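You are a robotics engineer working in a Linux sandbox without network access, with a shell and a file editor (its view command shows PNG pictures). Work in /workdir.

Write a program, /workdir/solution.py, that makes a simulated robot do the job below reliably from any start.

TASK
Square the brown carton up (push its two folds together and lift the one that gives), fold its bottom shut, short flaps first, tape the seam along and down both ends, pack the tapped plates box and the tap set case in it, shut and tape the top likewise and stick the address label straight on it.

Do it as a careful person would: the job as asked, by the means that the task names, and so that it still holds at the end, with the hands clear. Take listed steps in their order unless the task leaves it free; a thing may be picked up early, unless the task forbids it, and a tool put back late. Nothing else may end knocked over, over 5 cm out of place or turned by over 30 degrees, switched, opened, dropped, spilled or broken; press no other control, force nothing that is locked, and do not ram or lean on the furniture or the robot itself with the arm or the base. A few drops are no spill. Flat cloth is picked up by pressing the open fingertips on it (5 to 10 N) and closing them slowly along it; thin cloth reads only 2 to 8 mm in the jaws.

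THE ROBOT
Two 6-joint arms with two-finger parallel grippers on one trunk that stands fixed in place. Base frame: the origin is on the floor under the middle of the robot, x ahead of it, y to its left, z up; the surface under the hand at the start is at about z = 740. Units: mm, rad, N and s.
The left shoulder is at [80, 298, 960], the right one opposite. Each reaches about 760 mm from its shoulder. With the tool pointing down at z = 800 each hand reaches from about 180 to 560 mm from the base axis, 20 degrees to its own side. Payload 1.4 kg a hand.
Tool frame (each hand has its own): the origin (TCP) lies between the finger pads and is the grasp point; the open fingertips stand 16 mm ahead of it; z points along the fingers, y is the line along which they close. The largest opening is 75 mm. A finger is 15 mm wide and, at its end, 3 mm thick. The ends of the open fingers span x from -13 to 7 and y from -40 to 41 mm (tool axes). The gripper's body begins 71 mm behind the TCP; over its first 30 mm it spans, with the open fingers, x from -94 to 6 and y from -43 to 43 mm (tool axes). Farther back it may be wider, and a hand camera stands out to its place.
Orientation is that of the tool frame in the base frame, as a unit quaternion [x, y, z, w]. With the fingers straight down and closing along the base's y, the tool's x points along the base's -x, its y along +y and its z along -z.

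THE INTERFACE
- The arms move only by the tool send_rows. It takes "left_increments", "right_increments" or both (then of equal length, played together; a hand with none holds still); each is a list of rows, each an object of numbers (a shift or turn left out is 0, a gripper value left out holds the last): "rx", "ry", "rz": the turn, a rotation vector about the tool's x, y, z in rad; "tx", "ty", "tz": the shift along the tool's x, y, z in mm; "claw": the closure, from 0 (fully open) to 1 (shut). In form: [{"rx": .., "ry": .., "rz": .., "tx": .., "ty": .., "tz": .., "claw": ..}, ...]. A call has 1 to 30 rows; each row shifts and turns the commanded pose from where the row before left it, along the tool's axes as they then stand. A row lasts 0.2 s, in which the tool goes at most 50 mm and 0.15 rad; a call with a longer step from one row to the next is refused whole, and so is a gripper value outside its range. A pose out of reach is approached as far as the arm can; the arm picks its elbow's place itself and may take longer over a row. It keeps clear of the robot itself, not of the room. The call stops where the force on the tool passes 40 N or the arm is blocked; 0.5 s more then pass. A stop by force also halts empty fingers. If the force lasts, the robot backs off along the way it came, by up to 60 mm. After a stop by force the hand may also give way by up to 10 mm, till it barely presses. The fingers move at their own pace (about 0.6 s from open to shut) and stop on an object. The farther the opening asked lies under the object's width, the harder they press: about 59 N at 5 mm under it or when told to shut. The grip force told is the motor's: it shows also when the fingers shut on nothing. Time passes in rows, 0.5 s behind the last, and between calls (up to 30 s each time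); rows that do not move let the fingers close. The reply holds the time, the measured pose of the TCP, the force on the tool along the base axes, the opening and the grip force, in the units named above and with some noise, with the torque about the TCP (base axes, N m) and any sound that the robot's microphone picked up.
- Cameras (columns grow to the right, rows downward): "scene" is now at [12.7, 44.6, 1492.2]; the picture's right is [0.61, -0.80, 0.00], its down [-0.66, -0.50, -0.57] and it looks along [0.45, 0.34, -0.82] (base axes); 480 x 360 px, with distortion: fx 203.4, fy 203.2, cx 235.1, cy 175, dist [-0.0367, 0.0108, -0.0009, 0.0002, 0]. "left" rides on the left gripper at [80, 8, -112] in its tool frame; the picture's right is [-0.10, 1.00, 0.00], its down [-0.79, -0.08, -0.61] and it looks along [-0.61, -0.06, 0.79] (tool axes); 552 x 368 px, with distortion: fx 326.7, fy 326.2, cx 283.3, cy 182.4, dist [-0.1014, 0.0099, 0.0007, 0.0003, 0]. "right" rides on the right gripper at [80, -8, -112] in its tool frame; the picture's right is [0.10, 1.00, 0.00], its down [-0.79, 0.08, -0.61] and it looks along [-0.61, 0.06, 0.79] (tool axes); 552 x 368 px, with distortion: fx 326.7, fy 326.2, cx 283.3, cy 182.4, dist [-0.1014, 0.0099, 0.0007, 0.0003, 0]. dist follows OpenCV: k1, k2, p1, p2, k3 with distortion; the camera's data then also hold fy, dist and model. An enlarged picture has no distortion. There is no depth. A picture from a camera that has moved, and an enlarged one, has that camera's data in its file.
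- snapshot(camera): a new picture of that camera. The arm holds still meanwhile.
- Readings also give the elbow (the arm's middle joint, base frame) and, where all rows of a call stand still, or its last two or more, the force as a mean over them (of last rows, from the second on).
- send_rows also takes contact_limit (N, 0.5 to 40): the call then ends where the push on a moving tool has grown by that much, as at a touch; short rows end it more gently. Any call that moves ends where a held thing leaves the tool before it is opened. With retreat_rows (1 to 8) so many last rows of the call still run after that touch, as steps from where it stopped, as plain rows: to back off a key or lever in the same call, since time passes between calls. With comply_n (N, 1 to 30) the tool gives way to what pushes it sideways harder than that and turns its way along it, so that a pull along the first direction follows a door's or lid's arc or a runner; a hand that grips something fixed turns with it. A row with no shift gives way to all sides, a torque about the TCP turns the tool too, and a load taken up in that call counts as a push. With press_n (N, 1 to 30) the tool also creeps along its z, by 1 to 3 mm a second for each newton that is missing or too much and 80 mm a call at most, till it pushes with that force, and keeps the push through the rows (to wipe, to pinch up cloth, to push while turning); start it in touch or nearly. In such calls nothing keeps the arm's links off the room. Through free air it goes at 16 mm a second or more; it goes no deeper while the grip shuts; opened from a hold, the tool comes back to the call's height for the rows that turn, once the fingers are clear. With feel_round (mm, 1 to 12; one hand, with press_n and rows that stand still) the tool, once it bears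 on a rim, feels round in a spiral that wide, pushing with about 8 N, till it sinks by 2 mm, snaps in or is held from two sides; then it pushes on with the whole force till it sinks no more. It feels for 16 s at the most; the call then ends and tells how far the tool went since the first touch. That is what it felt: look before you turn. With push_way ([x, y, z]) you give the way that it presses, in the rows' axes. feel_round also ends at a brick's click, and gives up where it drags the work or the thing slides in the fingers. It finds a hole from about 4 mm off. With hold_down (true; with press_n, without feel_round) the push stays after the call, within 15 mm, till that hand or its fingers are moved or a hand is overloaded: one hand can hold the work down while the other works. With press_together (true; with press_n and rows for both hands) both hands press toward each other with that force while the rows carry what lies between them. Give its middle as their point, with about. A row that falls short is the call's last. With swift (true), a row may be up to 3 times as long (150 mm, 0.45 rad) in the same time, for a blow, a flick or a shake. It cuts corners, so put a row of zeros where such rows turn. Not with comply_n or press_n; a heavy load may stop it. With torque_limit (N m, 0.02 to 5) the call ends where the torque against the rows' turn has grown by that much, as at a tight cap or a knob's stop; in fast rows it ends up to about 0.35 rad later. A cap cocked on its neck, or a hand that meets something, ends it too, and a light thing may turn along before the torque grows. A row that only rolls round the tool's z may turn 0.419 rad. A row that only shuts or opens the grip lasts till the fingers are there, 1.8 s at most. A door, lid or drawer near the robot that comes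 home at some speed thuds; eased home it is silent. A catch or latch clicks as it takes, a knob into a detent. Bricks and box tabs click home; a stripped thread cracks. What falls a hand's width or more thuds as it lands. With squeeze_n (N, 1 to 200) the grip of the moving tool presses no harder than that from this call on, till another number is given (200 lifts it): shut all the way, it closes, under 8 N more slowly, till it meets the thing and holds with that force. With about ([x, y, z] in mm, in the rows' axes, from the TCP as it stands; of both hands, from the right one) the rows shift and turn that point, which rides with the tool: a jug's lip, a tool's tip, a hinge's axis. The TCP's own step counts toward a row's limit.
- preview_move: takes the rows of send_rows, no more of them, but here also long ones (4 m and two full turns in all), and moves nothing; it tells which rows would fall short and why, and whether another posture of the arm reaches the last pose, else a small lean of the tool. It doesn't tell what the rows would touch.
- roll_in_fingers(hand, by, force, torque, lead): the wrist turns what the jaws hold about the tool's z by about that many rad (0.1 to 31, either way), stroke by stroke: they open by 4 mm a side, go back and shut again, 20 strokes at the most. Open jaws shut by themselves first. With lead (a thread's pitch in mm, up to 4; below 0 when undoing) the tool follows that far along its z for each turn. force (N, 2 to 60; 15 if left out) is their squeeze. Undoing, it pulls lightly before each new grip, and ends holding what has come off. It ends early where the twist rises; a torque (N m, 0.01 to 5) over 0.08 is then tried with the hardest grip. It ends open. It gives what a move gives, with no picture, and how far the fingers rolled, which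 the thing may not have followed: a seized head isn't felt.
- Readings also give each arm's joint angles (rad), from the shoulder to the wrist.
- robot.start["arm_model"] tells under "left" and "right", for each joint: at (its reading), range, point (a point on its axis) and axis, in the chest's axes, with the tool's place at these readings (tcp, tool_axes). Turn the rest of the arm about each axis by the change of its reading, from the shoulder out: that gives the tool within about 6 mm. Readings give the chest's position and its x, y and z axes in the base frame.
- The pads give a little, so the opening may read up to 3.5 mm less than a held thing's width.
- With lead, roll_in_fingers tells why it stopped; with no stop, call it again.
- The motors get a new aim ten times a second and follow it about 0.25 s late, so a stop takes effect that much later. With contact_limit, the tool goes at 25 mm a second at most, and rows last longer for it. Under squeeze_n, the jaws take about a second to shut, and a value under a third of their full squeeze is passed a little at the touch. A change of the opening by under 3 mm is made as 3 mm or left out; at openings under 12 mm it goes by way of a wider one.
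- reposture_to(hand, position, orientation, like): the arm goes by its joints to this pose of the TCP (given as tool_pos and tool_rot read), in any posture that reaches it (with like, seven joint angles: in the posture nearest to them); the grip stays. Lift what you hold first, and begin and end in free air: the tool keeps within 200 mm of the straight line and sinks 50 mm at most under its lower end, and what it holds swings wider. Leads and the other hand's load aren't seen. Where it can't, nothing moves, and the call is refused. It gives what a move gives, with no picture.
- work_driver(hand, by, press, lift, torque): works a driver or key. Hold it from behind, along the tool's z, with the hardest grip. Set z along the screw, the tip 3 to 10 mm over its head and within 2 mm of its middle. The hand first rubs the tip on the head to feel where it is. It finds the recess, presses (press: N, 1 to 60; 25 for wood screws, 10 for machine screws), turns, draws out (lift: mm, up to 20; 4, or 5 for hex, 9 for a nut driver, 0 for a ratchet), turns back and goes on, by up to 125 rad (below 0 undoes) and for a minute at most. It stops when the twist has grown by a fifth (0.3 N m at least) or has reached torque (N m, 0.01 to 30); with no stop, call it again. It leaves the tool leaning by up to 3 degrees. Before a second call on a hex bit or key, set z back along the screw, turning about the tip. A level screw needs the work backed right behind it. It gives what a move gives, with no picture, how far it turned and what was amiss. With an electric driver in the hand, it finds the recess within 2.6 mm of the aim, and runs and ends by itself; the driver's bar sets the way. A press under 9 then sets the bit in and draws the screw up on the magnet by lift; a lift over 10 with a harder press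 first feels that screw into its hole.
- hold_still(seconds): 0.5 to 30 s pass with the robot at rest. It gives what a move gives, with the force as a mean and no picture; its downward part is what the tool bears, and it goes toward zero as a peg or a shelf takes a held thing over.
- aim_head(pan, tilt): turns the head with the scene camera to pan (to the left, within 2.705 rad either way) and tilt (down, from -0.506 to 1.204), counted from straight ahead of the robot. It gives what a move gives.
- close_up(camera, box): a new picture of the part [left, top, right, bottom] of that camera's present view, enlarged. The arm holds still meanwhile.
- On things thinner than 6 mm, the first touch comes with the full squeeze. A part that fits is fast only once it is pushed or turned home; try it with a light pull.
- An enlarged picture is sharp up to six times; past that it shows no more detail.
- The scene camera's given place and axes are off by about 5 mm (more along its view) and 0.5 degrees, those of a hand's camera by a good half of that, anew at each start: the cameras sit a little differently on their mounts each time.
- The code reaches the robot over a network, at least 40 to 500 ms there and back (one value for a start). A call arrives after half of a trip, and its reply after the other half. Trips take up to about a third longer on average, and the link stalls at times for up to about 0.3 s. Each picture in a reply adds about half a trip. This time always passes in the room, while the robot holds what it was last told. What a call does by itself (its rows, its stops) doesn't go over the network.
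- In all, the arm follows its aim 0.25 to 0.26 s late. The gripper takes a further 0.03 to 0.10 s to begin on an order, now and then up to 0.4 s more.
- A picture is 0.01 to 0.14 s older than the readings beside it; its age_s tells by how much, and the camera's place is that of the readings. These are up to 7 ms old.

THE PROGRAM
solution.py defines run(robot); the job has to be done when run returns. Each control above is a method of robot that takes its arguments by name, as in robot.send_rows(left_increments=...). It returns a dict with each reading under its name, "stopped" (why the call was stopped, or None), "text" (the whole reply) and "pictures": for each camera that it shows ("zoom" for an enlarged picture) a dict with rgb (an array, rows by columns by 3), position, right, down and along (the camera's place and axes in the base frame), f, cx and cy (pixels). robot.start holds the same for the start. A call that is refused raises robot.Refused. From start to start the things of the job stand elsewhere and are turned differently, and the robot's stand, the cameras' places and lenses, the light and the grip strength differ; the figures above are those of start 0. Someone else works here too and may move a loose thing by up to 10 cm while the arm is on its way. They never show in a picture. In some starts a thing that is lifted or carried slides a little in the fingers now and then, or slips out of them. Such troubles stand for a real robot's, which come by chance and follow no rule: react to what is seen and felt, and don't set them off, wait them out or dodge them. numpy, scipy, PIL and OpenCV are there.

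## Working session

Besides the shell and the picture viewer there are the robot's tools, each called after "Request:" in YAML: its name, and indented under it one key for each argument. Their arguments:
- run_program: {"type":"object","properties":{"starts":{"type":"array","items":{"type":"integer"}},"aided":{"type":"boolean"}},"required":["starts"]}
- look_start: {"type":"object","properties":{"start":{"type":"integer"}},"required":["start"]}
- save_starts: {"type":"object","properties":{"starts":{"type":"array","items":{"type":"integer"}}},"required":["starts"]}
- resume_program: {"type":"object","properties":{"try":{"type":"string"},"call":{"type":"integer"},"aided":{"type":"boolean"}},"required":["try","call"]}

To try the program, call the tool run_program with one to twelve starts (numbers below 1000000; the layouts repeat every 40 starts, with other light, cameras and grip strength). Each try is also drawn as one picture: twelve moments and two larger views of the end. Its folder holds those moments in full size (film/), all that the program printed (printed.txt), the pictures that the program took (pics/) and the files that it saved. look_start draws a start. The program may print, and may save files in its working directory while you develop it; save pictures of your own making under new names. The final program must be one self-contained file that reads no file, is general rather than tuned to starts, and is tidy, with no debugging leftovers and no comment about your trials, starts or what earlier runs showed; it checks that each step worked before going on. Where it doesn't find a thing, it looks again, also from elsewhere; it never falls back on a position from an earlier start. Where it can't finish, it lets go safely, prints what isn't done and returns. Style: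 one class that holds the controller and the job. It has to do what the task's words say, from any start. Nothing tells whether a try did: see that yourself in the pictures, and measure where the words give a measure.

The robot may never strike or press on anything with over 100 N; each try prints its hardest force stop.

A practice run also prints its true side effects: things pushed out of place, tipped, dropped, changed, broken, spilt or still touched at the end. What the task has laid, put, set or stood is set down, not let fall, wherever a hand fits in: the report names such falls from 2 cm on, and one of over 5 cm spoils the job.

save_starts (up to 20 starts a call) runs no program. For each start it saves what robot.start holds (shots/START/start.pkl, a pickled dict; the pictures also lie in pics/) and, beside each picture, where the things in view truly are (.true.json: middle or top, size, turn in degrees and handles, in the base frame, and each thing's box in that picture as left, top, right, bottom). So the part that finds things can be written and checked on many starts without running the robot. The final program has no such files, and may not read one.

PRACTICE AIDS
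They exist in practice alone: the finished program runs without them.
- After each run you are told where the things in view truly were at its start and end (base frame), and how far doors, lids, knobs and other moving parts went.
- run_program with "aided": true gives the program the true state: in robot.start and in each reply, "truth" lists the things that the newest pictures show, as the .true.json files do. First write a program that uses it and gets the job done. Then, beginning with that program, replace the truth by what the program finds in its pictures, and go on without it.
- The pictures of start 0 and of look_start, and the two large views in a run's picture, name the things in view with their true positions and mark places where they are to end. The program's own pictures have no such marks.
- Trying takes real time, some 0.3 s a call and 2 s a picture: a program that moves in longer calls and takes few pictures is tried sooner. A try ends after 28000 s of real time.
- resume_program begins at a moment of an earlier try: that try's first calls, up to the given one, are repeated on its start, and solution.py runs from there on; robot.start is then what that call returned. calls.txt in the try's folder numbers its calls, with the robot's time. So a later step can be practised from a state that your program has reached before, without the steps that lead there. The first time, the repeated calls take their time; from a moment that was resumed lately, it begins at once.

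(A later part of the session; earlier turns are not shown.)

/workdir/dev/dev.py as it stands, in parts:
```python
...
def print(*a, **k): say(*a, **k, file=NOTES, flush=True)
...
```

View /workdir/view/proof128a.png

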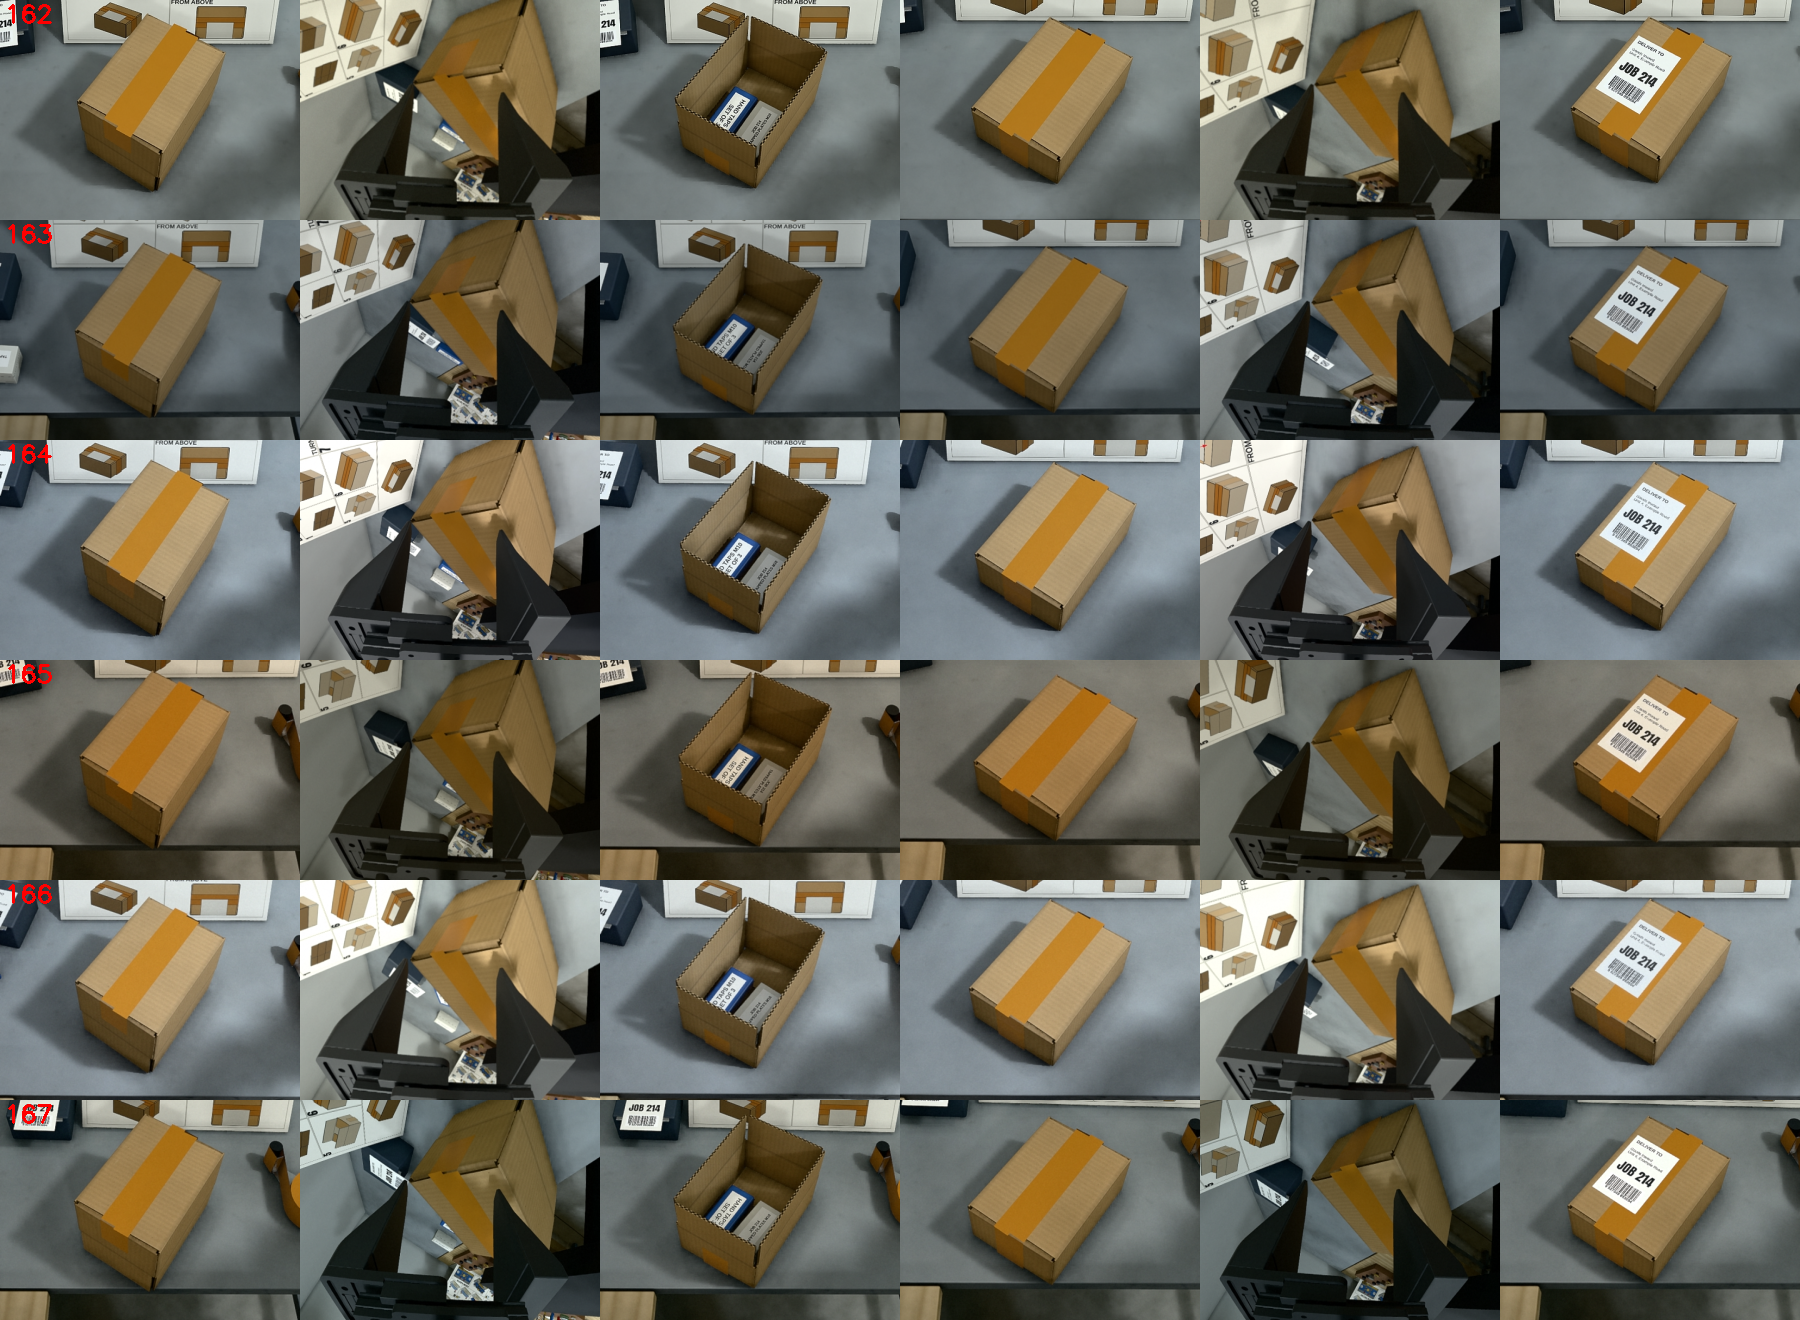

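View /workdir/view/proof128b.png

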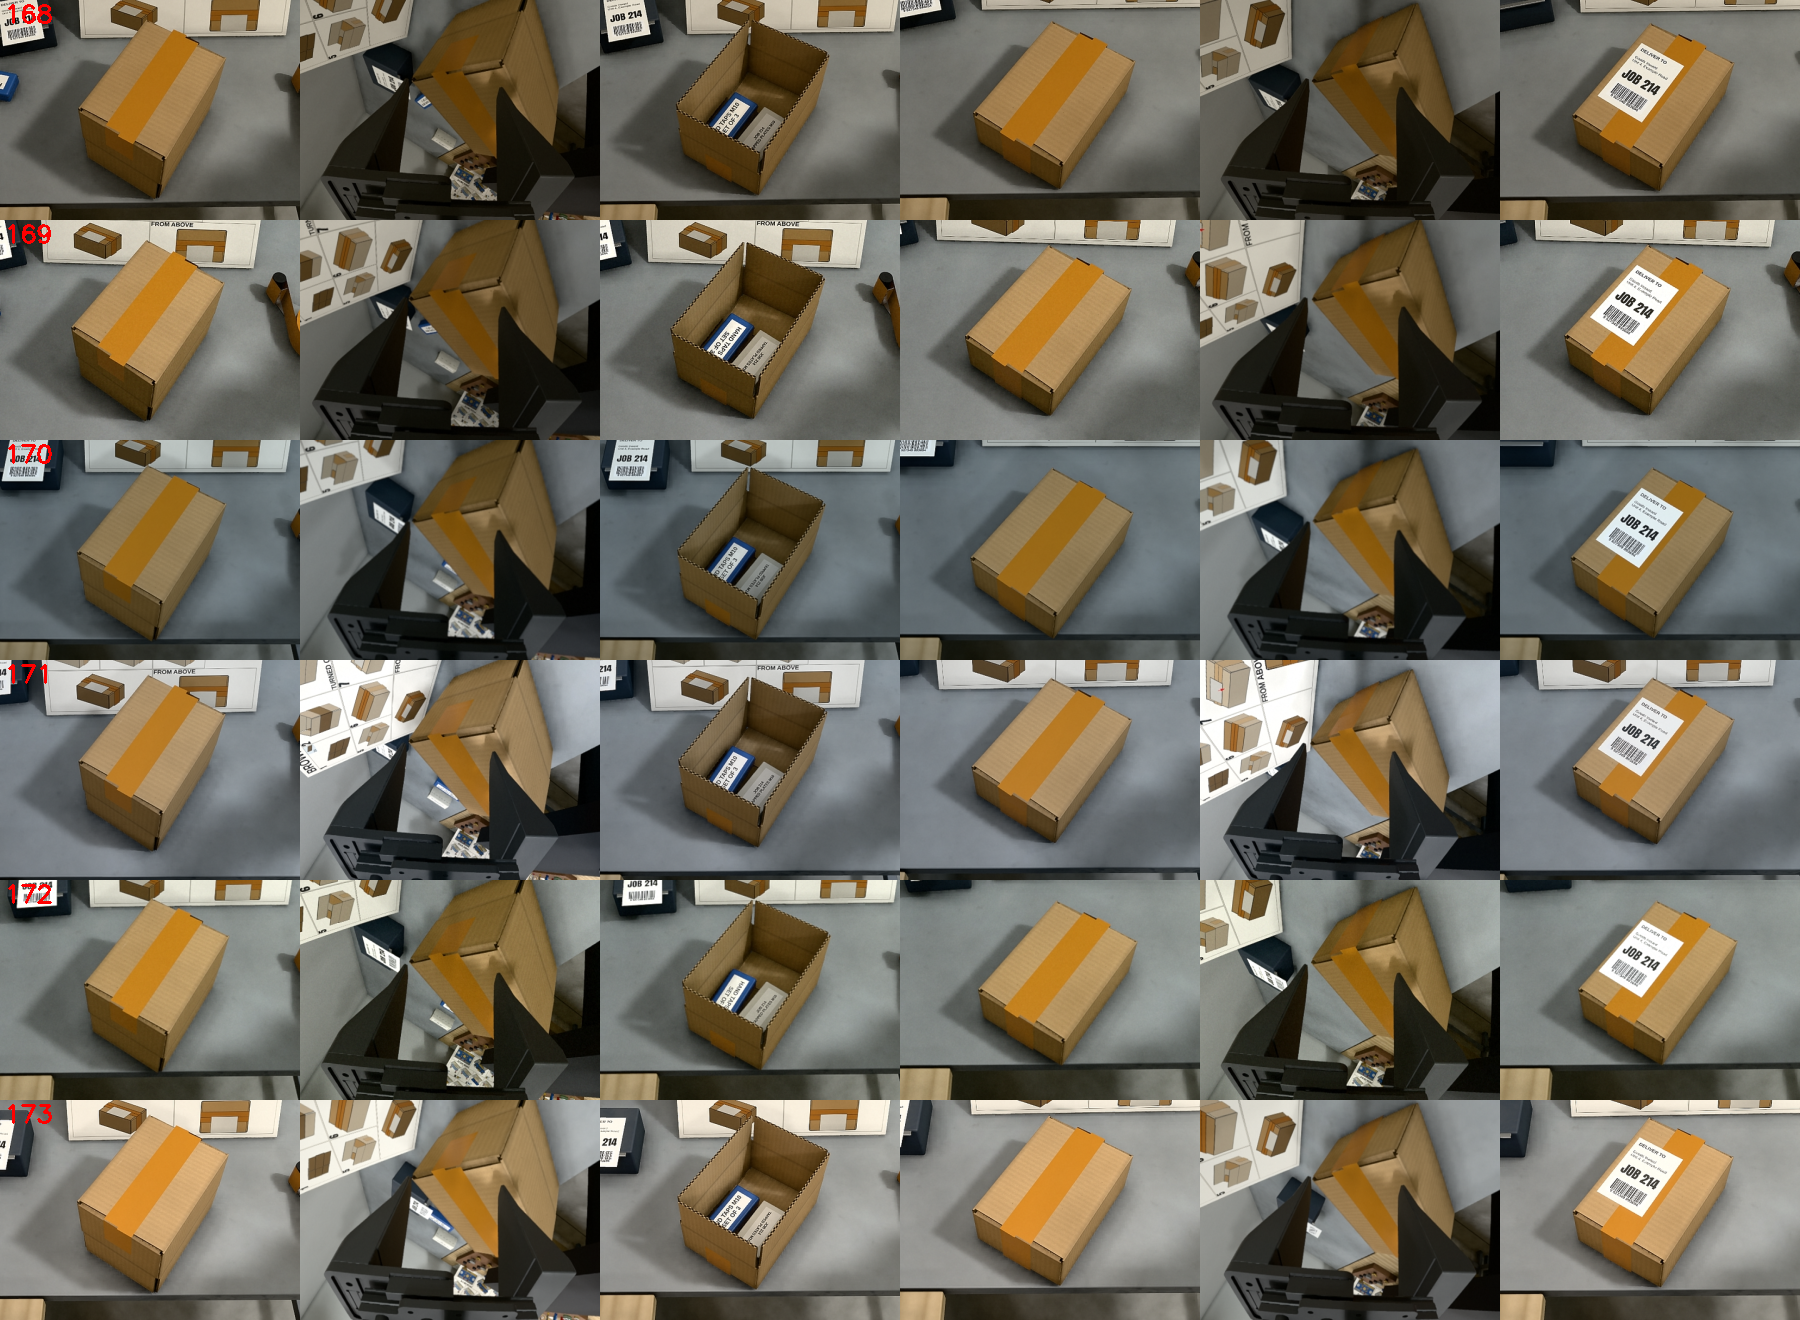

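```bash
cd /workdir; tail -5 runs/125_start216/notes.txt | cut -c1-170; head -3 runs/128_start173/calls.txt | cut -c1-150; python3 - <<'E'
import glob,os,cv2,numpy as np
F=sorted(glob.glob('/workdir/runs/128_start173/pics/*.png'),key=lambda f:int(os.path.basename(f).split('_')[0]))
H=[f for k,f in enumerate(F) if k>85 and ('left' in f or 'right' in f)];print(len(F),len(H))
ims=[]
for f in H[:24]:
    im=cv2.resize(cv2.imread(f),(222,148),interpolation=cv2.INTER_AREA);cv2.putText(im,os.path.basename(f)[:-4],(3,16),0,.55,(0,0,255),2);ims.append(im)
ims+=[ims[0]*0]*(-len(ims)%6)
cv2.imwrite('/workdir/view/slips173.png',np.vstack([np.hstack(ims[k:k+6]) for k in range(0,len(ims),6)]))
E
```

```text
  there? gun right True [-4.4  3.1  3. ] 0.89 pic 263
  #782 ready:2222 find_gun:1729 lay_gun_flat:1738 pick:1296 approach:1209 above:1289 there is no room to grip the gun
  #846 ready:2223 take_gun:1767 find_gun:1729 lay_gun_flat:1738 pick:1296 approach:1209 above:1289 there is no room to grip the gun
ready False #856 [394.  -65.5 856. ] yaw 55 tilt 90 wall [] [90, 90, 90, 93] STALE
calls 861 pics 330 cpu 141
1 1.2 s aim_head
2 1.5 s snapshot
3 4.7 s send_rows
276 10
```

View /workdir/view/slips173.png

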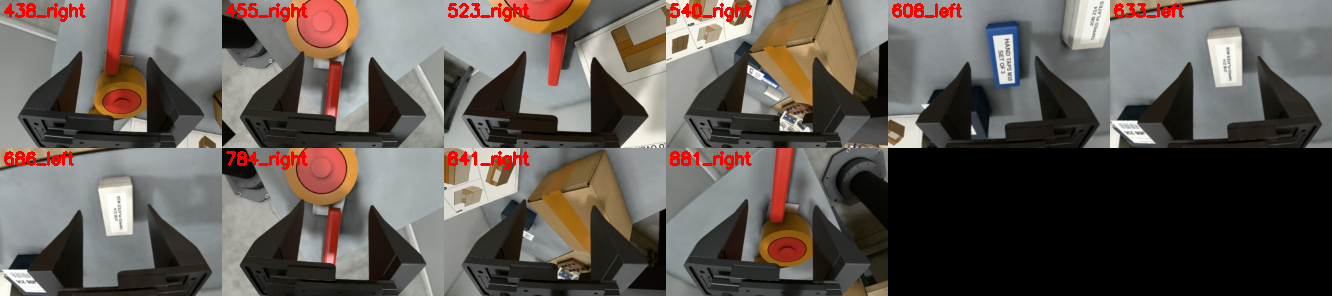

